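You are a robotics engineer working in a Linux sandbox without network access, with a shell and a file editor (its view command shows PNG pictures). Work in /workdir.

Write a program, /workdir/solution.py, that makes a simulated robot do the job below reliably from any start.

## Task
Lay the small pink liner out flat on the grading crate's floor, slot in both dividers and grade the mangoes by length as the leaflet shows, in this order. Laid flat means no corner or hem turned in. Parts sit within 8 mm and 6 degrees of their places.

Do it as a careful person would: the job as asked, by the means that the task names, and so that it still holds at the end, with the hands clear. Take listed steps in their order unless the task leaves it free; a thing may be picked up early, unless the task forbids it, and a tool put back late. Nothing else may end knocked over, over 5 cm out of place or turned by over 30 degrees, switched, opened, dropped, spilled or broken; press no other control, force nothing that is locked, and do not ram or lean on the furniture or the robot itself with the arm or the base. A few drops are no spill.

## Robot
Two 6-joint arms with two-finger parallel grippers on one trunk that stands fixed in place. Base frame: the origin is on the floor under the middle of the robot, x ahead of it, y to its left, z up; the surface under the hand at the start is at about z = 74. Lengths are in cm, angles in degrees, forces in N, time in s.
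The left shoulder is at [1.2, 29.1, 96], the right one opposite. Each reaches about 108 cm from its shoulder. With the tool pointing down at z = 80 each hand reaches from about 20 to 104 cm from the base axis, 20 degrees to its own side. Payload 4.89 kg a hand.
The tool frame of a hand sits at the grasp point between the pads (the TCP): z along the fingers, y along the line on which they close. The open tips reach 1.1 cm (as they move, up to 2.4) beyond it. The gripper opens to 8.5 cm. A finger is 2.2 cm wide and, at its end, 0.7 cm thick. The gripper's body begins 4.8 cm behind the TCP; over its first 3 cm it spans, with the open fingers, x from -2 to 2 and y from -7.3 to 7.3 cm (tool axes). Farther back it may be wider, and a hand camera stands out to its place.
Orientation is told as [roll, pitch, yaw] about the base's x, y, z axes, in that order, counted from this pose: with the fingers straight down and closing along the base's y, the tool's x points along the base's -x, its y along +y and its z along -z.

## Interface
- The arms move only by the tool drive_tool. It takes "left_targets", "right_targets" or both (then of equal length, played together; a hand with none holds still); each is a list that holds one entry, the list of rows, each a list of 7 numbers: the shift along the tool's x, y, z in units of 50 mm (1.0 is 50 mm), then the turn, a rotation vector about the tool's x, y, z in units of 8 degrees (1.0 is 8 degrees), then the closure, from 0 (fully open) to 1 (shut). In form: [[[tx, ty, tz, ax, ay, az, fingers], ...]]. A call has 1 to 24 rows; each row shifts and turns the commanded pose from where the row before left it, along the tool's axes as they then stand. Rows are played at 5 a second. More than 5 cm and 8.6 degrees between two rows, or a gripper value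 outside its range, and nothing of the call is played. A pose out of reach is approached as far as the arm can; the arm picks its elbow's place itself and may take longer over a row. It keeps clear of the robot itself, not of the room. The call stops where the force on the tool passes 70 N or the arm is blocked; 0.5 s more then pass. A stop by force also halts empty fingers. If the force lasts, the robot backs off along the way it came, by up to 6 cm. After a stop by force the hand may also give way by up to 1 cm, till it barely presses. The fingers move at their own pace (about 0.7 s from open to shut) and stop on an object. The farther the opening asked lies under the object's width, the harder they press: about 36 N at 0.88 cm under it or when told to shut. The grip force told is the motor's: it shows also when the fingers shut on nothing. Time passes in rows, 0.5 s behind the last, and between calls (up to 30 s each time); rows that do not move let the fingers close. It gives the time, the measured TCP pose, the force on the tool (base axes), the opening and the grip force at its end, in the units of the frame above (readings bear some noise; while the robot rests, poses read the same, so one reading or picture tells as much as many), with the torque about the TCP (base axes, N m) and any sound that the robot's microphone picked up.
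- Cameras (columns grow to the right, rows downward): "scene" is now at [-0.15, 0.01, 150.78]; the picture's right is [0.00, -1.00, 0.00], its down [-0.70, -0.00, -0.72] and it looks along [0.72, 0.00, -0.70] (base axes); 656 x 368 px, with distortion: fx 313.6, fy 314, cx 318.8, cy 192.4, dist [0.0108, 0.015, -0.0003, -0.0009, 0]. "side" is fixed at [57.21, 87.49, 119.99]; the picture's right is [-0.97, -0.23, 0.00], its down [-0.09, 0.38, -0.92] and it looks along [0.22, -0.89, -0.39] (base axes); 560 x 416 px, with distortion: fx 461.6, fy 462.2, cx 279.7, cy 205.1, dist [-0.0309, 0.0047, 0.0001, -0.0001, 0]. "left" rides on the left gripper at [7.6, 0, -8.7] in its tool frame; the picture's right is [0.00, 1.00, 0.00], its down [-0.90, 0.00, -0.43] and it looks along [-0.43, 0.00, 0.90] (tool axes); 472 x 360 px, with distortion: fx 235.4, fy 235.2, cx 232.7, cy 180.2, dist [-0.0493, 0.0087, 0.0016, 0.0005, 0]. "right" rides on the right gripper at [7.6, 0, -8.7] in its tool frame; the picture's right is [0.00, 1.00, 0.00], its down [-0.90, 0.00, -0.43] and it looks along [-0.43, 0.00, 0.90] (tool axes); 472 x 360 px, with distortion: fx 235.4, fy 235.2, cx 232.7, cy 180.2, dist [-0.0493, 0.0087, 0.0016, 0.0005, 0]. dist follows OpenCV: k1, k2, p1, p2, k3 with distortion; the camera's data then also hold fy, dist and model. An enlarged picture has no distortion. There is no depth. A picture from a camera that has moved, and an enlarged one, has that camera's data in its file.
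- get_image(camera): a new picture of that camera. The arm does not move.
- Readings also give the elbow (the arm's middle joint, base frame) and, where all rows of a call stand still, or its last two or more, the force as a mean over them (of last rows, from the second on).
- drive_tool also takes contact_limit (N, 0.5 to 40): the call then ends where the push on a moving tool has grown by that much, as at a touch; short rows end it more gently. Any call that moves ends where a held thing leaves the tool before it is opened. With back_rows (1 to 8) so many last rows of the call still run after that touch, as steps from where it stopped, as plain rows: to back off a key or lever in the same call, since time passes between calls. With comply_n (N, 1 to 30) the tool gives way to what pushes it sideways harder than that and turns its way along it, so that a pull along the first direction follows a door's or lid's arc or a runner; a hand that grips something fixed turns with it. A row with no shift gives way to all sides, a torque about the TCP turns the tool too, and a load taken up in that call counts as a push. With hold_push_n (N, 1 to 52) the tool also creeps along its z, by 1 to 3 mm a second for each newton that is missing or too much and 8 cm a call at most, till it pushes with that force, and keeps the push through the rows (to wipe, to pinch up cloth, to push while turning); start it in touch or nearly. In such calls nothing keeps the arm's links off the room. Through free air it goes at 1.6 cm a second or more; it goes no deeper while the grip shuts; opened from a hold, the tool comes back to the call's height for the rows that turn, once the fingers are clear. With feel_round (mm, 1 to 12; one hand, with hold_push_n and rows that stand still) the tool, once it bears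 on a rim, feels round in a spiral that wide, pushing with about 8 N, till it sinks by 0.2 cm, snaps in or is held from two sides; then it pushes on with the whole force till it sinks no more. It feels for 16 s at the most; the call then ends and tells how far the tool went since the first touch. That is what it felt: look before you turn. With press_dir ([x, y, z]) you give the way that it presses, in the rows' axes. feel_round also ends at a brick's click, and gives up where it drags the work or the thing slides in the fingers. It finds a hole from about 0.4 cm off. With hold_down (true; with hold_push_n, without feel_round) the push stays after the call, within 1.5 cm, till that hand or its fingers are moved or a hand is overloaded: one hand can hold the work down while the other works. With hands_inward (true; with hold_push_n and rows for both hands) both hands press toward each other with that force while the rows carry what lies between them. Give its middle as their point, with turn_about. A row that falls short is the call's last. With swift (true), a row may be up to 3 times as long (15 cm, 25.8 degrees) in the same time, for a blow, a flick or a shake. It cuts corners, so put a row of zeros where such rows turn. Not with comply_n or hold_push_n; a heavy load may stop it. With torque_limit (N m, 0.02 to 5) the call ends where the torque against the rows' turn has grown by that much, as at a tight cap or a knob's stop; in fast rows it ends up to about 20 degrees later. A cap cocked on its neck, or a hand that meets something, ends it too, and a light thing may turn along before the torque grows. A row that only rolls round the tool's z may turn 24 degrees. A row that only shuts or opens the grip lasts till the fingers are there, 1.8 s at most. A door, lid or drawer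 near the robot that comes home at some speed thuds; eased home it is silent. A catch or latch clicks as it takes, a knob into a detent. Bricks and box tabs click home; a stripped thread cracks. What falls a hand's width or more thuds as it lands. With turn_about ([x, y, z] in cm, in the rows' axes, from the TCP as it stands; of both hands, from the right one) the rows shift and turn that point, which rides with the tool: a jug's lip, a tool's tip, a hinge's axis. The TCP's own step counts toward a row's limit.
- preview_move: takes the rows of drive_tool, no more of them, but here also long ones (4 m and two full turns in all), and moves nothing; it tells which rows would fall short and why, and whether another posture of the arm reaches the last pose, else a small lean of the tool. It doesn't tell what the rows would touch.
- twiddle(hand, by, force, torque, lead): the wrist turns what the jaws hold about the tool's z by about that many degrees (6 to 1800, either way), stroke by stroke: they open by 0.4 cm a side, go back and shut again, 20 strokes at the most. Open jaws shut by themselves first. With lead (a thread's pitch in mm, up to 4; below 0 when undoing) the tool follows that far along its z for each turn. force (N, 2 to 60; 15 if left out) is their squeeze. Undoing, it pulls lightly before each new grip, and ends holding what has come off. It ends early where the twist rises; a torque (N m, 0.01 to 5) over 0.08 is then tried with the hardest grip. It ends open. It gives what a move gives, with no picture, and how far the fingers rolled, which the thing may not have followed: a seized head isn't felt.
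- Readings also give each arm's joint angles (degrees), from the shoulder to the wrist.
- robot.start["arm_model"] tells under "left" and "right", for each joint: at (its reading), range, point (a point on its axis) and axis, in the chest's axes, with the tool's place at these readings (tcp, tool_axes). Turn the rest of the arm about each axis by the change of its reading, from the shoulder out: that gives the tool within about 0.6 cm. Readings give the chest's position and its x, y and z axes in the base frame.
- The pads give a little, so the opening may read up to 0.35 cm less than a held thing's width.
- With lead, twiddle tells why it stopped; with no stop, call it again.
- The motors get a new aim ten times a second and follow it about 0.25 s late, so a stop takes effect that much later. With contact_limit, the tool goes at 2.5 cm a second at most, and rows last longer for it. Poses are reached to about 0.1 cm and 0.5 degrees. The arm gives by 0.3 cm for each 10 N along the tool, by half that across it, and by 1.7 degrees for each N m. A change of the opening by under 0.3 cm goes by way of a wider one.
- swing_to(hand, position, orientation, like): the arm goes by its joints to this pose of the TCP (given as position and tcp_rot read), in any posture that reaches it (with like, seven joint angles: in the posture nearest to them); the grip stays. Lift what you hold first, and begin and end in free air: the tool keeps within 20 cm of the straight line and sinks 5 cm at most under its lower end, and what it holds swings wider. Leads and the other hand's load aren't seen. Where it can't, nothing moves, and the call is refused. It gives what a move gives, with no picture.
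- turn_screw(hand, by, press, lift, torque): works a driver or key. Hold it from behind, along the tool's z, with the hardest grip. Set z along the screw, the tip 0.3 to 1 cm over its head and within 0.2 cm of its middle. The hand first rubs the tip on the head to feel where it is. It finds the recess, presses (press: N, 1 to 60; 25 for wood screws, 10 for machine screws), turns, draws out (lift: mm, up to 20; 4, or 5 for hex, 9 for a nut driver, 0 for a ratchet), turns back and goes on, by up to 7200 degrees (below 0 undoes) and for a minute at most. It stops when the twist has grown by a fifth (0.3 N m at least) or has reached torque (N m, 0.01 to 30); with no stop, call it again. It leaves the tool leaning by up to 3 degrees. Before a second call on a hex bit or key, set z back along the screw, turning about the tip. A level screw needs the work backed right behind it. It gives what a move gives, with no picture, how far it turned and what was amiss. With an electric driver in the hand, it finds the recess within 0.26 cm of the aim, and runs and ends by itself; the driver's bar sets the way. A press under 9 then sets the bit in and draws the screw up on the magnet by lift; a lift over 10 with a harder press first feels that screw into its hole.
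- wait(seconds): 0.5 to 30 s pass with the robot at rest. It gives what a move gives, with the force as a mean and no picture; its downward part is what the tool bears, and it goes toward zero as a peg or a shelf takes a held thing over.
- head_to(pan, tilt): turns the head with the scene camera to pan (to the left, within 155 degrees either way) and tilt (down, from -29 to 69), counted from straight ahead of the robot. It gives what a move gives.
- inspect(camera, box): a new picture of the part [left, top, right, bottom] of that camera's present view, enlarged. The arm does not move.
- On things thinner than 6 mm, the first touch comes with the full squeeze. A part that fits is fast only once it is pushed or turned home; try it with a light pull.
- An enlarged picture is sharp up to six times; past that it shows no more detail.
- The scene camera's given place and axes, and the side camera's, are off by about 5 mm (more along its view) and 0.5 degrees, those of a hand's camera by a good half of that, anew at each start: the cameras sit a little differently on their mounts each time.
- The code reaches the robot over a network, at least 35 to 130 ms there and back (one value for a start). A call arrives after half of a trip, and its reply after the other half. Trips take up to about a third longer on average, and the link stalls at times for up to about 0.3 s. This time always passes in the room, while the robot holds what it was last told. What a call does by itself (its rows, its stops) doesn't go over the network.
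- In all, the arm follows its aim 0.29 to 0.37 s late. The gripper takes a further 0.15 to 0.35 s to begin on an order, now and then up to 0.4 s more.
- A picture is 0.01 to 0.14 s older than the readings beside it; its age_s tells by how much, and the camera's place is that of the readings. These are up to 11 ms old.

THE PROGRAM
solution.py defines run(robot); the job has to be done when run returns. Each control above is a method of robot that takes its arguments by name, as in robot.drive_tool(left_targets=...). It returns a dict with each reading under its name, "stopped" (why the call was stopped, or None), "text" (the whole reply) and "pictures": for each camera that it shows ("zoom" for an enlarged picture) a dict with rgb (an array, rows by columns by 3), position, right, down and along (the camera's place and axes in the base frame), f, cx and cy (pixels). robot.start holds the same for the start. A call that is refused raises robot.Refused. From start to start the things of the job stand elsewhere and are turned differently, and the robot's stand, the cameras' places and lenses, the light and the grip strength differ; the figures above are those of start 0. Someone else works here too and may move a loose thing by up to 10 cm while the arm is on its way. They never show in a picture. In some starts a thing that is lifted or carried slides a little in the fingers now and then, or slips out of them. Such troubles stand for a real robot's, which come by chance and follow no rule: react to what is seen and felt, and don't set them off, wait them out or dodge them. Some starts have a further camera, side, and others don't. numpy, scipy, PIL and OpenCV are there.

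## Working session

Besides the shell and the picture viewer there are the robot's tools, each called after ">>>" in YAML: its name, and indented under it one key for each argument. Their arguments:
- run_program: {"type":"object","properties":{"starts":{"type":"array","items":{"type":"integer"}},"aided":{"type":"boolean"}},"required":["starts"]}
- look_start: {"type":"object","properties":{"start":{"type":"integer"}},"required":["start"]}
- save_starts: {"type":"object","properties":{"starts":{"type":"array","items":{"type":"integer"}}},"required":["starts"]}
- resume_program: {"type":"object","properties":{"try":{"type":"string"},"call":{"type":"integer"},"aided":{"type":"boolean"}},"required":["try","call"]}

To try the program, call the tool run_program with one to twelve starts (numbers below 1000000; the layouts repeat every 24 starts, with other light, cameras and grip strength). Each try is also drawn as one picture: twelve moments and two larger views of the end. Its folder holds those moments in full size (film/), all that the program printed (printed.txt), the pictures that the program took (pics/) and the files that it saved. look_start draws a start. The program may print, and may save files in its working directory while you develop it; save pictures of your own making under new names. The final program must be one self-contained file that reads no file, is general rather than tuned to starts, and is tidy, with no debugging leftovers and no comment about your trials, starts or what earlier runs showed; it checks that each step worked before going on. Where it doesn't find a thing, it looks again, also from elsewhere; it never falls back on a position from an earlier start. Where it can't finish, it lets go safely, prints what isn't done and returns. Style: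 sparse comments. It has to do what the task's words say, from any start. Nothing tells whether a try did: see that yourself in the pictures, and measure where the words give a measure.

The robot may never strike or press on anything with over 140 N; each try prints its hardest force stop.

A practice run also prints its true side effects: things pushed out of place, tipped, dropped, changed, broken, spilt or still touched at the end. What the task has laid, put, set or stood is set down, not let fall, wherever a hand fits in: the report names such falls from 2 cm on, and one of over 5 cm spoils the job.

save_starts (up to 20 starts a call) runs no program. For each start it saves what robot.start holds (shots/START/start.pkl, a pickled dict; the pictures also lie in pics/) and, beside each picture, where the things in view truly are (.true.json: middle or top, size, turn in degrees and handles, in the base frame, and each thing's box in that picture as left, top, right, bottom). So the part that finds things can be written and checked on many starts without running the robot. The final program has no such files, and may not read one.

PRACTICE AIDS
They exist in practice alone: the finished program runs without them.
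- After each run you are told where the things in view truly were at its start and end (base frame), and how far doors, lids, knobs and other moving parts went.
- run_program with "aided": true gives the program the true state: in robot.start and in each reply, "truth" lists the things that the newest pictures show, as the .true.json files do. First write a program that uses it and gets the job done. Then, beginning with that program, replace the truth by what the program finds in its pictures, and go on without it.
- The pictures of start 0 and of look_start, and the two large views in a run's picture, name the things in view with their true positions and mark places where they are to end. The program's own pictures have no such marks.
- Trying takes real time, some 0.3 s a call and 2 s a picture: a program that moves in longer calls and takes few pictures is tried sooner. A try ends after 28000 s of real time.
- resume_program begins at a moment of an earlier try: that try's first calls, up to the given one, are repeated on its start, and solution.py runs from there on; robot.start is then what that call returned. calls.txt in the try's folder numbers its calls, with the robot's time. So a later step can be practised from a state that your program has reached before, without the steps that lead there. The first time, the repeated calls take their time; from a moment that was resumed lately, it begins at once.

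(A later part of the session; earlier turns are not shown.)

```bash
cd /workdir; cat dev/q3.py
```

```text
# ---------------------------------------------------------------- the job

def crosswise(crate):
    """Hand yaws that lay the crate's length across the picture."""
    yaw = wrap(yaw_of(crate) + 90, 180)
    return (yaw,) if abs(yaw) < 60 else (yaw, yaw + 180)


class Job:
    def __init__(self, robot):
        self.arms = Arms(robot)
        self.eyes = Eyes(robot, self.arms)
        self.scene = Scene()

    # ---- the crate

    def locate_crate(self, hand, guesses=()):
        """A view from above the crate, and the crate's pose in it."""
        for guess in chain(guesses, self.eyes.sightings(CRATE_PATCH)):
            for distance in (43, 46):
                view = self.eyes.look(hand, place(at_height(guess, FLOOR), (0, 0, 0)), distance, crosswise(guess))
                found = see_crate(view, at_height(guess, 0))
                if found is not None and agree(found, guess, 3, 10):
                    return view, found
                guess = guess if found is None else found
        raise Trouble('the crate cannot be found')

    def orient_crate(self, views, crate):
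        return max((crate, crate @ level(yaw=180)), key=lambda pose: sum(rib_contrast(view, pose) for view in views))

    def measure_crate(self):
        """Find the empty crate, and set the hand cameras right by the holes in its floor."""
        for distance in (30, 34, 37):
            view, crate = self.locate_crate('right')
            middle, views = place(crate, FLOOR * UP), [('right', view)]
            for hand, yaw, farther in (('right', 75, 0), ('right', -60, 0), ('left', -75, 0), ('left', 0, 6)):
                views.append((hand, self.eyes.look(hand, middle, distance + farther, (yaw,))))
            result = calibrate(views, crate)
            if result:
                crate, self.eyes.mounts = result
                self.scene.crate = self.orient_crate([view for _, view in views], crate)
                return
        raise Trouble("the crate's floor cannot be measured")

    def follow_crate(self, found):
        if not agree(found, self.scene.crate, 0.3, 0.7):
            self.scene.move_crate(facing(found, yaw_of(self.scene.crate)))

    def check_crate(self, hand='right'):
        view, found = self.locate_crate(hand, [self.scene.crate])
        self.follow_crate(found)
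        return view

    # ---- the liner

    def find_liner(self, guesses=()):
        """A view of the liner lying flat on the table, and its pose there."""
        for guess in chain(guesses, self.eyes.sightings(LINER_PATCH)):
            for nearer in (9, 12):
                view = self.eyes.look('left', guess[:3, 3] - (nearer, 0, 0), 29 + nearer)
                sheet = see_flat_liner(view, guess)
                if sheet is not None:
                    return view, facing(sheet, 0)
        raise Trouble('the liner is not found lying flat')

    def slide(self, hand, sheet, goal):
        """Press on the middle of the sheet with both fingertips and slide it to the goal."""
        arms, yaw = self.arms, wrap(yaw_of(sheet), 90)
        on_sheet = tool(sheet[:3, 3], yaw=yaw)
        if not arms.travel(hand, shifted(on_sheet, 10 * UP), FULL_OPENING):
            return
        there = fit(self.eyes.view(hand), LINER_SHAPE, sheet, 2.5)
        if there.support < 0.2 or apart(there.pose, sheet) > 1.5:
            return
        if arms.touch(hand, on_sheet, 2) < 2:
            end = tool((*goal[:2, 3], arms.pose(hand)[2, 3]), yaw=yaw + wrap(yaw_of(goal) - yaw_of(sheet)))
            arms.move(hand, (None, None, 2), (end, None, 4), (None, None, 2), step=1.0, turn=3, hold_push_n=3)
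        arms.back_out(hand, 4)

    def scoop(self, sheet):
        """Take the hem that overhangs the table between the pads and lift the sheet; True if it hangs there."""
        arms, hem = self.arms, sheet @ level(-LINER[0] / 2)

        def jaws(x, z, tilt=47):
            return hem @ tool((x, 0, z), -tilt, 0, 90)

        closing = [(jaws(4 - 2.3 * k, 1 + 1.6 * k), 7 * (1 - k)) for k in np.linspace(0.1, 1, 10)]
        if (arms.travel('left', jaws(2, 14, 20), 7.0) and arms.move('left', jaws(0.2, 6), jaws(0.2, 1))
                and arms.move('left', jaws(4, 1), step=1.0) and arms.move('left', *closing, (None, 0, 3))
                and arms.holds('left') and arms.move('left', jaws(4, 12), jaws(10, 24, 40), jaws(16, 44, 35), step=2.0)):
            return arms.holds('left')
        arms.grip('left', 7.0)
        arms.move('left', shifted(arms.pose('left'), (-5, 0, 3)), step=2.0)
        return False

    def pick_up_liner(self):
        edge, known = None, []
        for _ in range(7):
            view, sheet = self.find_liner(known)
            known = [sheet]
            edge = see_table_edge(view, sheet) if edge is None else edge
            if edge is None:
                known = [sheet @ level(-4)]
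                continue
            overhanging = edge @ level(LINER[0] / 2 - 6.0, local(edge, sheet[:3, 3])[1])
            if not agree(sheet, overhanging, 1.0, 5):
                self.slide('left', sheet, overhanging)
                known = [overhanging @ level(3)]
            elif self.scoop(sheet):
                return
        raise Trouble('the liner cannot be picked up')

    def spread_liner(self):
        """Land the hanging sheet's free end at the crate's far end and lay it down backward."""
        arms = self.arms
        lane = facing(at_height(self.scene.crate, FLOOR), -45)

        def over(x, z, tilt, y=0.0):
            return lane @ tool((x, y, z), -tilt, 0, 90)

        arms.make_room('left')
        if arms.move('left', over(-9, 43, 37, -1), (None, None, 3), step=2.0, turn=4):
            arms.move('left', over(-4, 35.5, 37, -1), over(0, 30.5, 37, -1), over(-8, 28, 40, -1),
                      over(-14, 24, 44, -0.5), over(-15.5, 19, 50), over(-11.8, 12.8, 55), step=1.2)
        arms.move('left', (over(-11.8, 12.8, 48), 2.5, 3), (over(-11.8, 12.8, 30), 6.0, 4),
                  (over(-12.2, 13, 0), FULL_OPENING), (None, None, 2), over(-12.2, 18, 0), step=1.0, turn=4)

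    def centre_liner(self):
        for shift, turn in ((0.3, 1.0), (0.4, 1.5), (0.5, 2.0), (0.6, 3.0)):
            view = self.check_crate()
            goal = at_height(self.scene.crate, FLOOR)
            sheet = see_flat_liner(view, goal)
            if sheet is not None and agree(sheet, goal, shift, turn):
                return True
            if sheet is not None:
                self.slide('right', sheet, goal)
        return False

    def lay_liner(self):
        self.measure_crate()
        self.pick_up_liner()
        self.check_crate()
        self.spread_liner()
        if not self.centre_liner():
            raise Trouble('the liner does not lie flat in the crate')

    # ---- the dividers

    def find_spare_dividers(self):
        scene = self.scene
        wanted = len(SLOTS) - len(scene.slotted)
        for guess in chain(scene.spare[:1], self.eyes.sightings(HOLDER_PATCH, scene.crate)):
            for aside in (4, -7, 7):
                found = see_spare_dividers(self.eyes.look('left', guess[:3, 3] + (0, aside, 0), 34), scene)
                if len(found) >= wanted:
                    scene.spare = sorted(found[:wanted], key=lambda pose: apart(pose, scene.crate))
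                    return
        raise Trouble('a divider cannot be found standing')

    def see_grasp(self, hand, grasp):
        """How the divider really sits in the hand, as the other hand's camera shows it."""
        expected = self.arms.pose(hand) @ np.linalg.inv(grasp)
        guesses = [expected @ level(x, 0, z) for x, z in product((0, -3, 3), (0, -2))]
        for distance, slant in ((32, 0.6), (36, 1.0), (28, 0.8)):
            view = self.eyes.look_sideways(OTHER[hand], expected[:3, 3], distance, slant)
            rough = best_fit(view, DIVIDER_FACE, guesses, reach=2.0, free=(0, 2, 4))
            found = fit(view, DIVIDER_FACE + DIVIDER_WINDOWS, rough.pose, 0.7, free=(0, 2, 4))
            if found.support > 0.4:
                return np.linalg.inv(found.pose) @ self.arms.pose(hand)
        return grasp

    def take_divider(self, source, hop):
        arms, hand, taking = self.arms, hop.hand, source @ hop.grasp
        arms.make_room(hand)
        if not arms.travel(hand, shifted(taking, 5 * UP), DIVIDER_OPENING):
            return False
        if arms.touch(hand, taking, 5, step=1.0) < 0.6:
            arms.grip(hand, 0)
            if arms.holds(hand) and arms.move(hand, at_height(source, CLEAR) @ hop.grasp, step=1.5):
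                return True
            arms.grip(hand, DIVIDER_OPENING)
        arms.back_out(hand)
        return False

    def insert_divider(self, hop, slot):
        """Lower the held divider into its slot and let go just above its seat: pressing would shift the liner."""
        arms, hand, grasp = self.arms, hop.hand, hop.grasp
        for tries_left in reversed(range(4)):
            goal = facing(self.scene.slot(slot), yaw_of(hop.goal))
            above = at_height(goal, CLEAR)
            shown = facing(level(*above[:3, 3]), yaw_of(arms.pose(hand) @ np.linalg.inv(grasp)))
            arms.travel(hand, (above if abs(wrap(yaw_of(above), 180)) < 30 else shown) @ grasp, step=3)
            if not arms.holds(hand):
                break
            grasp = self.see_grasp(hand, grasp)
            arms.travel(hand, above @ grasp, step=3)
            if arms.touch(hand, shifted(goal, 0.25 * UP) @ grasp, 4) < 0.4 or not arms.holds(hand) or not tries_left:
                break
            # A jammed divider is rocked free, or it would take the crate up with it.
            stuck = arms.pose(hand)
            rocking = [(shifted(rocked(stuck, 3 * (-1) ** k), 0.25 * k * UP), None, 2) for k in range(2, 11)]
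            arms.move(hand, *rocking, at_height(stuck, (above @ grasp)[2, 3] + 2), step=1.5)
            self.check_crate(OTHER[hand])
            arms.make_room(hand)
        arms.grip(hand, DIVIDER_OPENING)
        arms.back_out(hand, 8)

    def slot_dividers(self):
        scene = self.scene
        far, near = sorted(SLOTS, key=lambda x: -apart(scene.slot(x), level(*SHOULDER['left'])))
        for _ in range(7):
            view = self.check_crate()
            scene.slotted = [x for x in SLOTS if slot_filled(view, scene.slot(x))]
            if len(scene.slotted) == len(SLOTS):
                scene.spare = []
                return
            if near in scene.slotted:
                source, slot, scene.slotted = scene.slot(near), far, []
                hop = divider_hop(scene, 'right', source, slot)
            else:
                self.find_spare_dividers()
                source, slot = scene.spare.pop(0), far
                hop = divider_hop(scene, 'left', source, slot)
                # Where the far slot is beyond the left arm, the right one takes the divider on from the near slot.
                if far in scene.slotted or hop.value < -1.7:
                    slot, hop = near, divider_hop(scene, 'left', source, near)
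            if not np.isfinite(hop.value):
                raise Trouble('a divider or its slot is out of reach')
            if self.take_divider(source, hop):
                self.insert_divider(hop, slot)
        raise Trouble('a divider does not go into its slot')

    # ---- the mangoes

    def note_mangoes(self, view, bay=None):
        scene = self.scene
        seen = see_mangoes(view, scene, bay)
        unseen = [mango for mango in scene.mangoes
                  if scene.bay_of(mango.pose) is not bay or not plain_to_see(view, mango, scene)]
        scene.mangoes = seen + [mango for mango in unseen if all(apart(mango.pose, other.pose) > 3.5 for other in seen)]

    def look_into_bay(self, grade):
        scene, yaw = self.scene, yaw_of(self.scene.crate)
        view = self.eyes.look('right', scene.berth(grade, 0)[:3, 3], 28, (yaw, yaw + 180))
        rim = fit(view, CRATE_SHAPE, scene.crate, 1.0)
        if rim.support < 0.25 or not agree(rim.pose, scene.crate, 0.5, 1.2):
            self.check_crate()
            yaw = yaw_of(scene.crate)
            view = self.eyes.look('right', scene.berth(grade, 0)[:3, 3], 28, (yaw, yaw + 180))
        self.note_mangoes(view, grade)

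    def look_at(self, pose, distance=28):
        if self.scene.in_crate(pose):
            self.look_into_bay(self.scene.bay_of(pose))
        else:
            hand, target = 'right' if pose[1, 3] < 15 else 'left', at_height(pose, FLOOR + 2)[:3, 3]
            self.note_mangoes(self.eyes.look(hand, target, distance, (0, 150, -150)))

    def find_mangoes(self, likely=()):
        """Look at the likely places, then wherever something netted shows, till all mangoes are known."""
        scene = self.scene
        guesses = chain(likely, self.eyes.sightings(MANGO_PATCH, scene.crate), (scene.berth(grade, 0) for grade in GRADES))
        while any(len(scene.of(grade)) < len(ROWS) for grade in GRADES):
            guess = next(guesses, None)
            if guess is None:
                raise Trouble('a mango cannot be found')
            misgraded = any(len(scene.of(grade)) > len(ROWS) for grade in GRADES)
            if misgraded or scene.in_crate(guess) or all(apart(guess, mango.pose) > 4 for mango in scene.mangoes):
                self.look_at(guess, 32)

    def take_mango(self, mango, hop, opening):
        arms, hand, taking = self.arms, hop.hand, mango.pose @ hop.grasp
        arms.make_room(hand)
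        if not arms.travel(hand, shifted(taking, 9 * way_out(taking)), opening):
            return False
        there = fit(self.eyes.view(hand), mango_shape(mango.grade, mango.side), mango.pose)
        if there.support < 0.2 or not agree(there.pose, mango.pose, 0.9, 12):
            return False
        if arms.touch(hand, taking, 4, step=1.0) < 0.5 and arms.grip_softly(hand, mango.grade.pinch):
            return True
        self.release(hand, opening)
        return False

    def release(self, hand, opening):
        self.arms.grip(hand, opening)
        self.arms.back_out(hand)

    def set_down(self, hand, putting):
        """Carry the held mango to a tool pose; False if it is lost or meets something on the way down."""
        arms, here = self.arms, self.arms.pose(hand)
        if apart(here, putting) < 5 and abs(here[2, 3] - putting[2, 3]) < 1 and here[:3, 0] @ putting[:3, 0] > 0.95:
            there = arms.move(hand, shifted(here, UP), shifted(putting, UP), step=1.0)
        else:
            there = arms.move(hand, shifted(here, 3 * UP), step=1.5) and arms.travel(hand, raised(hand, putting), step=3)
        return there and arms.holds(hand) and arms.touch(hand, shifted(putting, -0.3 * UP), 5) < 1.4

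    def carry_mango(self, mango, hop, planner):
        """True if the mango was let go at the hop's goal; if that is blocked, it is put back."""
        arms, hand, source = self.arms, hop.hand, mango.pose
        if not self.take_mango(mango, hop, planner.opening(source)):
            return False
        for goal, landing in ((hop.goal, planner.landing(hop.goal)), (source, source)):
            if arms.holds(hand) and self.set_down(hand, landing @ hop.grasp):
                self.release(hand, planner.opening(goal))
                mango.pose = goal
                return goal is hop.goal
        arms.let_go(hand)
        return False

    def fill_bay(self, grade):
        scene, setbacks = self.scene, 0
        for _ in range(16):
            moves = next_moves(scene, grade)
            if not moves:
                return
            mango, row = max(moves, key=lambda move: MangoPlanner(scene, move[0], setbacks).plan(move[1]).value)
            likely = [mango.pose]
            if not scene.in_crate(mango.pose):
                self.look_at(mango.pose)
                mango = next((other for other in scene.of(grade) if apart(other.pose, mango.pose) < 2), None)
            if mango:
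                planner = MangoPlanner(scene, mango, setbacks)
                hop = planner.plan(row)
                if not np.isfinite(hop.value):
                    raise Trouble(f'a {grade.name} mango cannot be gripped or brought to its place')
                setbacks = 0 if self.carry_mango(mango, hop, planner) else setbacks + 1
                likely.insert(0, self.arms.pose(hop.hand))
                if setbacks:
                    self.check_crate()
                self.look_at(mango.pose)
            self.find_mangoes(likely)
        raise Trouble(f'the {grade.name} mangoes do not come to lie in their places')

    def grade_mangoes(self):
        scene = self.scene
        self.find_mangoes()
        between = {tuple((a.pose[:2, 3] + b.pose[:2, 3]) / 2) for a, b in product(scene.mangoes, repeat=2)}
        scene.spots = [spot for spot in sorted(between) if reachable('right', tool((*spot, CLEAR)))]
        for grade in GRADES:
            self.fill_bay(grade)
        for grade in GRADES:
            self.look_into_bay(grade)
            self.find_mangoes()
            self.fill_bay(grade)


def run(robot):
    job = Job(robot)
    steps = [('laying the liner', job.lay_liner), ('slotting in the dividers', job.slot_dividers),
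             ('grading the mangoes', job.grade_mangoes)]
    try:
        while steps:
            steps[0][1]()
            steps.pop(0)
    except (Trouble, robot.Refused) as trouble:
        print(f'Not done: {", ".join(name for name, _ in steps)} ({trouble}).')
    for hand in SHOULDER:
        job.arms.let_go(hand)
    for hand in SHOULDER:
        job.arms.rest(hand)
```

```bash
cd /workdir; cat dev/q1.py
```

```text
"""Line the grading crate, slot in its two dividers and grade nine mangoes by length.

Lengths are in cm, angles in degrees; poses are 4x4 matrices in the base frame.
The crate's own x runs from the bay of the long mangoes to that of the short ones.
"""
from dataclasses import dataclass, field
from itertools import chain, product

import cv2
import numpy as np
from scipy.optimize import least_squares
from scipy.spatial.transform import Rotation

TABLE, FLOOR, RIM = 74.0, 74.8, 85.0
LINER = (33.0, 21.0)
DIVIDER = (23.6, 0.4, 9.4)
SLOTS = (-3.85, 7.9)
IN_HOLDER, SEATED = 79.1, 79.55
ROWS = (-7.5, 7.7, 0.1)

FULL_OPENING = 8.54
DIVIDER_OPENING = 2.4
SPAN = 80.6
CLEAR = RIM + 7.0
CAMERA = np.array([7.6, 0.0, -8.7])
DOWN = np.diag([-1.0, 1.0, -1.0])
UP = np.array([0.0, 0.0, 1.0])
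SHOULDER = {'left': np.array([6.0, 42.0, 96.0]), 'right': np.array([6.0, -42.0, 96.0])}
REST = {'left': (56.0, 48.0, 105.0), 'right': (52.0, -50.0, 105.0)}
OTHER = {'left': 'right', 'right': 'left'}


@dataclass(frozen=True)
class Grade:
    name: str
    length: float
    width: float
    height: float
    middle: float  # height of its middle as it lies
    nod: float     # how far its stem end dips as it lies
    heel: tuple    # roll and pitch to set it down with, so that it does not rock over
    pinch: float   # opening that holds it without a bruise
    bay: float


GRADES = (Grade('long', 12.2, 5.8, 5.3, middle=2.5, nod=0, heel=(-3, 0.5), pinch=4.96, bay=-10.85),
          Grade('medium', 10.2, 5.3, 4.9, middle=2.3, nod=0, heel=(-3, 0.5), pinch=4.53, bay=2.0),
          Grade('short', 8.3, 4.8, 4.5, middle=2.1, nod=7, heel=(2.4, 1.8), pinch=4.14, bay=12.9))


@dataclass(eq=False)
class Mango:
    grade: Grade
    pose: np.ndarray
    side: int = 1


class Trouble(Exception):
    """A step cannot be finished."""


# ---------------------------------------------------------------- geometry

def turned(axes, angles):
    return Rotation.from_euler(axes, angles, degrees=True).as_matrix()


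def frame(position=(0, 0, 0), rotation=np.eye(3)):
    pose = np.eye(4)
    pose[:3, :3], pose[:3, 3] = rotation, position
    return pose


def level(x=0.0, y=0.0, z=0.0, yaw=0.0):
    return frame((x, y, z), turned('z', yaw))


def tool(position, roll=0.0, pitch=0.0, yaw=0.0):
    return frame(position, turned('xyz', (roll, pitch, yaw)) @ DOWN)


def shifted(pose, by):
    return frame(pose[:3, 3] + by, pose[:3, :3])


def at_height(pose, z):
    return shifted(pose, (z - pose[2, 3]) * UP)


def rocked(pose, angle):
    """A tool pose turned about the line on which the fingers close."""
    return pose @ frame(rotation=turned('y', angle))


def place(pose, points):
    return np.asarray(points) @ pose[:3, :3].T + pose[:3, 3]


def local(pose, points):
    return (np.asarray(points) - pose[:3, 3]) @ pose[:3, :3]


def wrap(angle, period=360.0):
    return (angle + period / 2) % period - period / 2


def yaw_of(pose):
    return np.degrees(np.arctan2(pose[1, 0], pose[0, 0]))


def facing(pose, yaw):
    """The pose, turned half round if that brings it nearer to the yaw."""
    return pose if abs(wrap(yaw_of(pose) - yaw)) <= 90 else pose @ level(yaw=180)


def apart(a, b):
    return np.hypot(*(a[:2, 3] - b[:2, 3]))


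def agree(a, b, shift, turn):
    return apart(a, b) < shift and abs(wrap(yaw_of(a) - yaw_of(b))) < turn


def unit(v):
    return v / np.linalg.norm(v, axis=-1, keepdims=True)


def box(length, width, height=0.0):
    return np.array(list(product((-0.5, 0.5), repeat=3))) * (length, width, height)


# ---------------------------------------------------------------- reach

def arm_state(hand, poses):
    """Shoulder-to-wrist distance, heading of the arm and angle of the last joint."""
    axis = poses[..., :3, 2]
    wrist = poses[..., :3, 3] - 24.21 * axis - SHOULDER[hand]
    offset = np.arcsin(np.minimum(1.0, 13.35 / np.hypot(wrist[..., 0], wrist[..., 1])))
    heading = np.arctan2(wrist[..., 1], wrist[..., 0]) + np.sign(SHOULDER[hand][1]) * offset
    cos, sin = np.cos(heading), np.sin(heading)
    link = unit(np.cross(axis, np.stack([-sin, cos, 0 * sin], -1)))
    joint = wrist - 10.0 * link
    span = np.hypot(joint[..., 0] * cos + joint[..., 1] * sin, joint[..., 2])
    last = np.arctan2(-(poses[..., :3, 1] * link).sum(-1), -(poses[..., :3, 0] * link).sum(-1))
    return span, np.degrees(heading), np.degrees(last)


def reachable(hand, poses):
    span, _, last = arm_state(hand, poses)
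    across = -np.sign(SHOULDER[hand][1]) * poses[..., 1, 3]
    return (span < SPAN) & (np.abs(last) < 170) & (across < 27)


def homeward(hand, point):
    return unit((SHOULDER[hand] - point) * (1, 1, 0))


def raised(hand, pose):
    """The pose at travelling height, drawn in toward the shoulder if it is out of reach there."""
    pose = at_height(pose, max(pose[2, 3], CLEAR))
    return shifted(pose, 1.1 * max(0.0, arm_state(hand, pose)[0] - SPAN) * homeward(hand, pose[:3, 3]))


def leaning(position, lean, twist):
    """Tool pose turned about the vertical and then leant over by a horizontal rotation vector."""
    return frame(position, Rotation.from_rotvec((*lean, 0), degrees=True).as_matrix() @ turned('z', twist) @ DOWN)


def unwound(hand, pose):
    """Position, lean and twist of a tool pose, the twist within the wrist's own range."""
    lean = np.cross(pose[:3, 2], UP)[:2]
    lean = lean * np.degrees(np.arccos(min(1.0, -pose[2, 2]))) / max(np.linalg.norm(lean), 1e-9)
    twist = yaw_of(DOWN @ leaning((0, 0, 0), lean, 0)[:3, :3].T @ pose[:3, :3] @ DOWN)
    _, heading, last = arm_state(hand, pose)
    return np.r_[pose[:3, 3], lean, heading + last + wrap(twist - heading - last)]


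def view_pose(hand, target, distance, yaws, back, least_lean=0):
    """A reachable pose that aims the hand's camera at the target, leaning back no more than it must."""
    for lean, yaw in product(range(least_lean, 70, 3), yaws):
        tipped = Rotation.from_rotvec(lean * np.cross(UP, back), degrees=True).as_matrix()
        rotation = tipped @ turned('yz', (12, yaw)) @ DOWN
        pose = frame(target + distance * tipped @ UP - rotation @ CAMERA, rotation)
        pose = at_height(pose, max(pose[2, 3], CLEAR - 1))
        if reachable(hand, pose):
            return pose
    return None


# ---------------------------------------------------------------- clearance

def fingertip(opening):
    """How far the fingers reach beyond the tool point."""
    return np.sqrt(5.75 ** 2 - (opening / 2 - 0.57) ** 2) - 3.3


def finger_outline(opening):
    """Half depth, y and z along the outside of a finger, from its tip to its knuckle."""
    pad, tip, shut = opening / 2, fingertip(opening), 1 - opening / FULL_OPENING
    finger = [(1.1, pad + out, tip - up) for out, up in ((0, 0), (0.75, 0), (1.0, 1), (1.3, 2))]
    finger += [(1.5, pad + 2.1, tip - 3.5)]
    joint, knuckle = (1.9, pad + 3.15, tip - 4.8), (1.9, 6.8 - 0.7 * shut ** 2, 2.4 * shut - 9.2)
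    return np.vstack([finger, np.linspace(joint, knuckle, 4)])


def hand_points(opening):
    points = [(k * half, side * y, z) for half, y, z in finger_outline(opening)
              for k in (-1, 0, 1) for side in (-1, 1)]
    points += [(3.75 * np.cos(a), 3.75 * np.sin(a), z)
               for a in np.linspace(0, 2 * np.pi, 16, endpoint=False) for z in (-7, -10)]
    points += list(product((-5.9, -4.8, 6.3, 7.4, 8.5, 9.5), (-1.4, 1.4), (-8.4,)))
    points += list(product((-5.9, 9.5), (-1.4, 1.4), (-10, -12)))
    return np.array(points)


def rounded_distance(x, y, half_x, half_y, radius):
    dx, dy = np.abs(x) - half_x + radius, np.abs(y) - half_y + radius
    return np.hypot(np.maximum(dx, 0), np.maximum(dy, 0)) + np.minimum(np.maximum(dx, dy), 0) - radius


def crate_distance(crate, points):
    x, y, z = np.moveaxis(local(crate, points), -1, 0)
    flare = 0.07 * (np.minimum(z, RIM) - RIM)
    inside = rounded_distance(x, y, 18.4 + flare, 12.7 + flare, 2.9)
    outside = rounded_distance(x, y, 20.2, 14.5, 4.4)
    side, above = np.maximum(-inside, outside), z - RIM
    wall = np.hypot(np.maximum(side, 0), np.maximum(above, 0)) + np.minimum(np.maximum(side, above), 0)
    return np.minimum(wall, np.maximum(outside, z - FLOOR))


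def divider_distance(pose, points):
    d = np.abs(local(pose, points)) - np.array(DIVIDER) / 2 - (0, 0.25, 0)
    return np.linalg.norm(np.maximum(d, 0), axis=-1) + np.minimum(d.max(-1), 0)


def mango_distance(mango, points):
    grade = mango.grade
    x, y, z = np.moveaxis(local(mango.pose, points), -1, 0)
    x = np.maximum(np.abs(x) - (grade.length - grade.width) / 2, 0)
    return np.sqrt(x ** 2 + y ** 2 + z ** 2) - grade.width / 2


@dataclass
class Scene:
    """What is known to stand on the table."""
    crate: np.ndarray = None
    slotted: list = field(default_factory=list)
    spare: list = field(default_factory=list)
    mangoes: list = field(default_factory=list)
    spots: list = field(default_factory=list)

    def slot(self, x):
        return self.crate @ level(x, 0, SEATED, 90)

    def berth(self, grade, row):
        return self.crate @ level(grade.bay, row, FLOOR + grade.middle)

    def in_crate(self, pose):
        x, y, _ = local(self.crate, pose[:3, 3])
        return abs(x) < 20.2 and abs(y) < 14.5

    def bay_of(self, pose):
        """The grade whose bay the pose lies in, or None."""
        return GRADES[np.searchsorted(SLOTS, local(self.crate, pose[:3, 3])[0])] if self.in_crate(pose) else None

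    def of(self, grade):
        return [mango for mango in self.mangoes if mango.grade is grade]

    def move_crate(self, pose):
        for mango in self.mangoes:
            if self.in_crate(mango.pose):
                mango.pose = pose @ np.linalg.inv(self.crate) @ mango.pose
        self.crate = pose

    def around(self, pose, without=None):
        """The part of the scene that a hand at the pose could touch."""
        return Scene(self.crate, [x for x in self.slotted if apart(self.slot(x), pose) < 29],
                     [divider for divider in self.spare if apart(divider, pose) < 29],
                     [mango for mango in self.mangoes if mango is not without and apart(mango.pose, pose) < 19])

    def distance(self, points):
        found = [points[..., 2] - TABLE, crate_distance(self.crate, points)]
        found += [divider_distance(pose, points) for pose in chain(map(self.slot, self.slotted), self.spare)]
        found += [mango_distance(mango, points) for mango in self.mangoes]
        return np.min(found, axis=0)


def way_out(poses):
    """Upward direction that keeps the open pads sliding in their own plane."""
    across = poses[..., :3, 1]
    return unit(UP - across[..., 2:] * across)


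def clearances(hand, poses, opening, scene, top):
    """Least gap around the open hand at each pose and on its way up to the top; -1 where out of reach."""
    above = poses.copy()
    above[:, 2, 3] = top
    gaps = np.where(reachable(hand, poses) & reachable(hand, above), np.inf, -1.0)
    shape, outward = hand_points(opening), way_out(poses)
    for lift, along in ((0, UP), (2, outward), (4.5, outward), (2.5, UP), (5, UP)):
        live = gaps > -0.3
        if live.any():
            origins = (poses[:, :3, 3] + lift * along)[live]
            points = shape @ poses[live, :3, :3].transpose(0, 2, 1) + origins[:, None]
            gaps[live] = np.minimum(gaps[live], scene.distance(points).min(1))
    return gaps


# ---------------------------------------------------------------- planning

@dataclass
class Hop:
    """One pick and place; the grasp is the tool's pose in the carried thing's frame."""
    value: float
    hand: str
    grasp: np.ndarray
    goal: np.ndarray


def best_of(options):
    return max(options, key=lambda hop: hop.value)


def best_hop(hand, grasps, costs, gaps, source, goal):
    wrist = np.abs(arm_state(hand, source @ grasps)[2]) + np.abs(arm_state(hand, goal @ grasps)[2])
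    values = np.minimum(gaps, 0.5) + 4 * np.minimum(gaps - 0.25, 0) - 0.75 - costs - 0.0003 * wrist
    values[gaps <= -0.3] = -np.inf
    return Hop(values.max(), hand, grasps[values.argmax()], goal)


def divider_hop(scene, hand, source, slot):
    options = list(product((0, 180), range(-25, 26, 5), range(-4, 5)))
    grasps = np.array([frame((along, 0, DIVIDER[2] / 2 - 0.4), turned('yz', (pitch, flip)) @ DOWN)
                       for flip, pitch, along in options])
    costs = np.array([0.006 * abs(pitch) + 0.04 * abs(along) for _, pitch, along in options])
    taking, *putting = [clearances(hand, pose @ grasps, DIVIDER_OPENING, scene, CLEAR + 4.5)
                        for pose in (source, scene.slot(slot), scene.slot(slot) @ level(yaw=180))]
    return best_of(best_hop(hand, grasps, costs, np.minimum(taking, gaps), source, scene.slot(slot) @ level(yaw=turn))
                   for gaps, turn in zip(putting, (0, 180)))


class MangoPlanner:
    """Finds how to bring a mango to its row, by way of the bay's middle or a free spot if need be."""

    def __init__(self, scene, mango, setbacks=0):
        self.scene, self.mango, self.known = scene, mango, {}
        options = [option for option in product((0, 180), range(-24, 25, 4), range(-54, 55, 6), (1.4, 1.0, 0.6))
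                   if abs(option[1]) + abs(option[2]) < 64]
        flip, roll, pitch, depth = np.transpose(options)
        self.grasps = np.tile(np.eye(4), (len(options), 1, 1))
        self.grasps[:, :3, :3] = turned('yxz', np.c_[pitch, roll, flip]) @ DOWN
        self.grasps[:, :3, 3] = (depth - fingertip(mango.grade.width - 0.3))[:, None] * self.grasps[:, :3, 2]
        self.costs = 0.004 * (np.abs(roll) + np.abs(pitch)) + 0.15 * (1.4 - depth) ** 2
        self.costs += 0.2 * setbacks * np.random.default_rng(setbacks).random(len(options))

    def opening(self, pose):
        return self.mango.grade.width + (0.5 if self.scene.in_crate(pose) else 0.9)

    def landing(self, pose):
        return pose @ frame(rotation=turned('xy', self.mango.grade.heel))

    def gaps(self, hand, pose):
        key = hand, pose.tobytes()
            top = CLEAR if self.scene.in_crate(pose) else RIM
            self.known[key] = clearances(hand, pose @ self.grasps, self.opening(pose),
                                         self.scene.around(pose, self.mango), top)

    def first_hop(self, *goals):
        """The first of the hops through these poses, valued for them all."""
        hops = []
        for source, goal in zip((self.mango.pose, *goals), goals):
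            gaps = {hand: np.minimum(self.gaps(hand, source), self.gaps(hand, self.landing(goal))) for hand in SHOULDER}
            hops.append(best_of(best_hop(hand, self.grasps, self.costs + 0.05 * (hand == 'left'), gaps[hand], source, goal)
                                for hand in SHOULDER))
        hops[0].value = sum(hop.value for hop in hops)
        return hops[0]

    def room(self, pose):
        grade = self.mango.grade
        spine = np.outer(np.linspace(-0.5, 0.5, 5), (grade.length - grade.width, 0, 0))
        others = self.scene.around(pose, self.mango)
        return others.distance(place(at_height(pose, FLOOR + 4), spine)).min() - grade.width / 2

    def free_spots(self):
        for turn in (0, 60, -60, 120, -120):
            poses = [level(*spot, TABLE + self.mango.grade.middle, yaw_of(self.mango.pose) + turn)
                     for spot in self.scene.spots]
            yield from (pose for pose in sorted(poses, key=self.room)[-2:] if self.room(pose) > 0.6)

    def plan(self, row):
        """The next hop toward a row, or out of the way if there is no row."""
        hops = [Hop(-np.inf, 'right', None, None)]
        if row is None:
            hop = best_of(hops + [self.first_hop(spot) for spot in self.free_spots()])
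            hop.value -= 2
            return hop
        goal, stage = (self.scene.berth(self.mango.grade, y) for y in (row, 0.55 * row))
        ways = [(goal,), (stage, goal)] if abs(row) > 1 and apart(self.mango.pose, stage) > 1.5 else [(goal,)]
        ways = [way for way in ways if min(map(self.room, way)) > 0]
        hops += [self.first_hop(*way) for way in ways]
        if best_of(hops).value < -0.9:
            hops += [self.first_hop(spot, *way) for spot, way in product(self.free_spots(), ways)]
        return best_of(hops)


def next_moves(scene, grade):
    """(mango, row) pairs to choose from for this grade's bay; none when it is filled."""
    inside = [mango for mango in scene.of(grade) if scene.in_crate(mango.pose)]
    outside = [mango for mango in scene.of(grade) if mango not in inside]
    shift, turn = (0.45, 3.5) if outside else (0.55, 4.0)
    sitting = {mango: row for mango, row in product(inside, ROWS)
               if agree(mango.pose, scene.berth(grade, row), shift, turn)}
    rows = [row for row in ROWS if row not in sitting.values()]
    # The side rows go first, while the hand has room to lean over the middle.
    rows = [row for row in rows if abs(row) > 1] or rows
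    moves = list(product([mango for mango in inside if mango not in sitting] or outside, rows))
    return moves and moves + [(mango, None) for mango in inside if abs(sitting.get(mango, 0)) < 1]


# ---------------------------------------------------------------- arms

class Arms:
    def __init__(self, robot):
        self.robot, self.state = robot, robot.start
        self.asked = {hand: min(self.width(hand), FULL_OPENING) for hand in SHOULDER}

    def pose(self, hand):
        return tool(self.state[hand + '_position'], *self.state[hand + '_tcp_rot'])

    def width(self, hand):
        return self.state[hand + '_gripper_width']

    def squeeze(self, hand):
        return self.state[hand + '_gripper_force']

    def holds(self, hand):
        return self.squeeze(hand) > 1.5 and self.width(hand) > 0.08

    def miss(self, hand, goal):
        return np.linalg.norm(self.pose(hand)[:3, 3] - goal[:3, 3])

    def stations(self, hand, way, step, turn):
        here, opening, stations = self.pose(hand), self.asked[hand], []
        for leg in way:
            goal, wanted, least = (*leg, 1)[:3] if isinstance(leg, tuple) else (leg, None, 1)
            goal = here if goal is None else goal
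            opening = opening if wanted is None else wanted
            start, end = unwound(hand, here), unwound(hand, goal)
            count = max(least, np.linalg.norm((end - start)[:3]) / step, np.linalg.norm((end - start)[3:]) / turn)
            stations += [(leaning(v[:3], v[3:5], v[5]), opening)
                         for v in np.linspace(start, end, int(np.ceil(count)) + 1)[1:]]
            here = goal
        return stations

    def move(self, hand, *way, step=4.0, turn=6.5, **limits):
        """Follow poses or (pose, opening[, least rows]), where None keeps; True unless the arm was stopped."""
        stations = self.stations(hand, way, step, turn)
        for first in range(0, len(stations), 24):
            here, rows = self.pose(hand), []
            for pose, opening in stations[first:first + 24]:
                change = np.linalg.inv(here) @ pose
                shift, spin = change[:3, 3], Rotation.from_matrix(change[:3, :3]).as_rotvec(degrees=True)
                if np.linalg.norm(shift) > 4.99 or np.linalg.norm(spin) > 8.5:
                    return False
                rows.append([float(v) for v in (*shift / 5, *spin / 8, np.clip(1 - opening / FULL_OPENING, 0, 1))])
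                here = pose
            self.state = self.robot.drive_tool(**{hand + '_targets': [rows]}, **limits)
            self.asked[hand] = opening
            if self.state['stopped']:
                return False
        return True

    def travel(self, hand, goal, opening=None, step=4.0):
        """Go up, across and down to a pose; True if it was reached."""
        here = self.pose(hand)
        way = [raised(hand, here)] if here[2, 3] < CLEAR - 1.5 else []
        if not self.move(hand, *way, (raised(hand, goal), opening), (goal, None, 2), step=step):
            return False
        if self.miss(hand, goal) > 0.3:
            self.move(hand, (goal, None, 2))
        return self.miss(hand, goal) < 1.0

    def touch(self, hand, goal, force, step=0.5):
        """Move toward a pose till something is felt; gives the way that is left."""
        self.move(hand, goal, step=step, contact_limit=force)
        return self.miss(hand, goal)

    def grip(self, hand, opening):
        self.move(hand, (None, opening, 2))

    def grip_softly(self, hand, pinch):
        """Close slowly on a tender thing, just enough to carry it; False if nothing is there."""
        here, openings = self.pose(hand), pinch + np.linspace(1.1, -0.8, 20)
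        for stage in np.split(openings, (12, 16)):
            # The wrist rocks a little, since in still rows such small steps would go by way of a wider opening.
            self.move(hand, *((rocked(here, 1.2 * (k % 2)), opening) for k, opening in enumerate(stage, 1)))
            if self.squeeze(hand) > 3.5:
                break
        return self.holds(hand)

    def back_out(self, hand, by=5.0):
        here = self.pose(hand)
        self.move(hand, shifted(here, by * way_out(here)), step=1.5)

    def rest(self, hand):
        if self.miss(hand, tool(REST[hand])) > 1.0:
            self.travel(hand, tool(REST[hand]))

    def make_room(self, hand):
        """Take the other arm away, unless it is well out on its own side."""
        if -45 < self.pose(OTHER[hand])[1, 3] < 28:
            self.rest(OTHER[hand])

    def let_go(self, hand):
        """Lower whatever the hand holds till it bears, and open."""
        if self.holds(hand):
            self.touch(hand, at_height(self.pose(hand), TABLE + 2.5), 3)
            self.grip(hand, min(self.width(hand) + 1.5, FULL_OPENING))
            self.back_out(hand)
```

```bash
cd /workdir; cat dev/dbg.py; wc runs/069_start{211,142,218}/log.txt; ls runs/069_start211; cat runs/069_start211/printed.txt | head
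```

```text
import pickle, builtins, sys, functools, time as _time
_LOG = open('log.txt', 'w', buffering=1)
_S = dict(log=[], truth=[], t=0.0, job=None, n=0, calls=0)
def L(*a): builtins.print('%5.0f' % _S['t'], *a, file=_LOG)
def _p(P): return 'None' if P is None else '(%.2f %.2f %.1f %.1f)' % (*P[:3, 3], yaw_of(P))
def _true(name, near=None):
    out = []
    for t in _S['truth']:
        if name not in t['name']: continue
        if 'own_corners' in t:
            K = np.array(t['own_corners']); d = K[1] + K[2] - K[0] - K[3]
            out.append((level(*K.mean(0), np.degrees(np.arctan2(d[1], d[0]))), 'z%.1f open%.2f' % (t['top_z'], t['lies_open'])))
        elif 'top' in t: out.append((level(*t['top'][:2], 0, t['yaw']), ''))
        else: out.append((level(*t['centre'], t['yaw']), t['name'][:3] + ' t%d' % t['tilt']))
    return min(out, key=lambda o: apart(o[0], near)) if out else None
def _err(name, P, period=180):
    o = None if P is None else _true(name, P)
    if o is None: return _p(P)
    return _p(P) + ' err[%.2f %.2f %.2f %.1f] %s' % (*local(o[0], P[:3, 3]), wrap(yaw_of(P) - yaw_of(o[0]), period), o[1])
class _Robot:
    def __init__(s, r): s.r = r; s.start = r.start; s.Refused = r.Refused
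    def __getattr__(s, name):
        def call(**k):
            r = getattr(s.r, name)(**k); _S['calls'] += 1
            _S['t'] = r.get('time_s', _S['t'])
            if name == 'drive_tool' and (r['stopped'] or 'reach' in r['text'] or 'body' in r['text']):
                h = 'left' if 'left_targets' in k else 'right'
                L('  !', h, 'call', _S['calls'], sys._getframe(2).f_code.co_name, repr(r['stopped'])[:110], '' if r['stopped'] else r['text'][:160].replace('\n', ' '), r[h + '_position'], r[h + '_force'])
            if name == 'get_image':
                _S['truth'] = r.get('truth', []); _S['n'] += 1; a = _S['job'].arms
                f = sys._getframe(2)
                while f.f_code.co_name in ('view', 'view_from', 'look', 'inner'): f = f.f_back
                _S['log'].append(dict(tag=f.f_code.co_name, camera=k['camera'], truth=_S['truth'], call=_S['calls'], tools={h: a.pose(h) for h in SHOULDER}, widths={h: a.width(h) for h in SHOULDER},
                                      mounts=dict(_S['job'].eyes.mounts), scene=pickle.dumps(dict(crate=_S['job'].scene.crate, slotted=_S['job'].scene.slotted, mangoes=[(m.grade.name, m.pose, m.side) for m in _S['job'].scene.mangoes]))))
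            return r
        return call
def _wrap(owner, name, show):
    f = owner[name] if isinstance(owner, dict) else getattr(owner, name)
    def inner(*a, **k):
        r = f(*a, **k)
        try: L('c%d p%d' % (_S['calls'], _S['n'] - 1), name, show(r, *a))
        except Exception as x: L(name, 'LOGFAIL', repr(x))
        return r
    if isinstance(owner, dict): owner[name] = inner
    else: setattr(owner, name, inner)
_G = globals(); _fits = []
_bf = best_fit
def best_fit(*a, **k):
    r = _bf(*a, **k); _fits.append(r); del _fits[:-1]; return r
_f0 = fit
def fit(*a, **k):
    r = _f0(*a, **k); who = sys._getframe(1).f_code.co_name
    if who in ('slide', 'take_mango', 'look_into_bay'): L('  fit', who, 'sup %.2f seen %.2f shift %.2f turn %.1f' % (r.support, r.in_sight, apart(r.pose, a[2]), wrap(yaw_of(r.pose) - yaw_of(a[2]))))
    return r
_sup = lambda: 'sup %.2f seen %.2f' % (_fits[-1].support, _fits[-1].in_sight)
_wrap(_G, 'see_crate', lambda r, *a: _err('floor', r) + ' ' + _sup())
_wrap(_G, 'floor_holes', lambda r, *a: len(r[0]))
_wrap(_G, 'calibrate', lambda r, *a: r and _err('floor', r[0]))
_wrap(Job, 'orient_crate', lambda r, *a: _err('floor', r, 360))
_wrap(_G, 'see_flat_liner', lambda r, *a: _err('liner', r) + ' ' + _sup())
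_wrap(_G, 'see_table_edge', lambda r, *a: _p(r))
_wrap(Job, 'scoop', lambda r, j, *a: (r, j.arms.width('left')))
_wrap(_G, 'see_spare_dividers', lambda r, *a: [_err('divider', p) for p in r])
_wrap(_G, 'slot_filled', lambda r, v, s: (bool(r), _err('divider', s)))
_wrap(_G, 'divider_hop', lambda r, s, h, src, x: (h, x, round(float(r.value), 2)))
_wrap(Job, 'take_divider', lambda r, j, s, hop: (r, j.arms.width(hop.hand)))
_wrap(Job, 'see_grasp', lambda r, j, h, g: _err('divider', j.arms.pose(h) @ np.linalg.inv(r)) + ' change %s ' % (np.linalg.inv(r)[:3, 3] - np.linalg.inv(g)[:3, 3]).round(2) + _sup())
_wrap(Arms, 'touch', lambda r, a, h, *x: '%s left %.2f F %s' % (sys._getframe(2).f_code.co_name, r, a.state[h + '_force']))
_wrap(Arms, 'grip_softly', lambda r, a, h, w: (r, 'w %.2f of %.2f' % (a.width(h), w), a.squeeze(h)))
def _m(m, sc):
    s = m.grade.name[:3] + ('' if m.side > 0 else '~')
    o = _true('mango', m.pose)
    e = '' if o is None else ' e[%.1f %.1f %.0f %s]' % (*local(o[0], m.pose[:3, 3])[:2], wrap(yaw_of(m.pose) - yaw_of(o[0])), o[1] if o[1][:3] != m.grade.name[:3] else o[1][4:])
    if sc.in_crate(m.pose): return s + '<%.2f %.2f %.1f>' % (local(sc.crate, m.pose[:3, 3])[0] - m.grade.bay, local(sc.crate, m.pose[:3, 3])[1], wrap(yaw_of(m.pose) - yaw_of(sc.crate))) + e
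    return s + '(%.0f %.0f)' % tuple(m.pose[:2, 3]) + e
_wrap(_G, 'see_mangoes', lambda r, v, sc, b: ' '.join(_m(m, sc) for m in r))
_cm = Job.carry_mango
def _carry(j, m, hop, planner):
    L('CARRY', m.grade.name, _p(m.pose), '->', _p(hop.goal), hop.hand, '%.2f' % hop.value, Rotation.from_matrix(hop.grasp[:3, :3] @ DOWN).as_euler('yxz', degrees=True).round(), 'call', _S['calls'])
    r = _cm(j, m, hop, planner)
    if not r: L('CARRY FAILED')
    return r
Job.carry_mango = _carry
_ji = Job.__init__
def _init(j, r): _ji(j, r); _S['job'] = j
Job.__init__ = _init
_run = run
def run(robot):
    try: _run(_Robot(robot))
    finally:
        L('END')
        try:
            r = robot.get_image(camera='scene'); _S['log'].append(dict(tag='end', camera='scene', truth=r.get('truth', []), tools={}, widths={}))
        finally: pickle.dump(_S['log'], open('log.pkl', 'wb'))
  195  3001 16929 runs/069_start211/log.txt
  168  2620 14745 runs/069_start142/log.txt
   73   862  5248 runs/069_start218/log.txt
  436  6483 36922 total
calls.txt
film
film.png
log.pkl
log.txt
pics
printed.txt
solution.py
```

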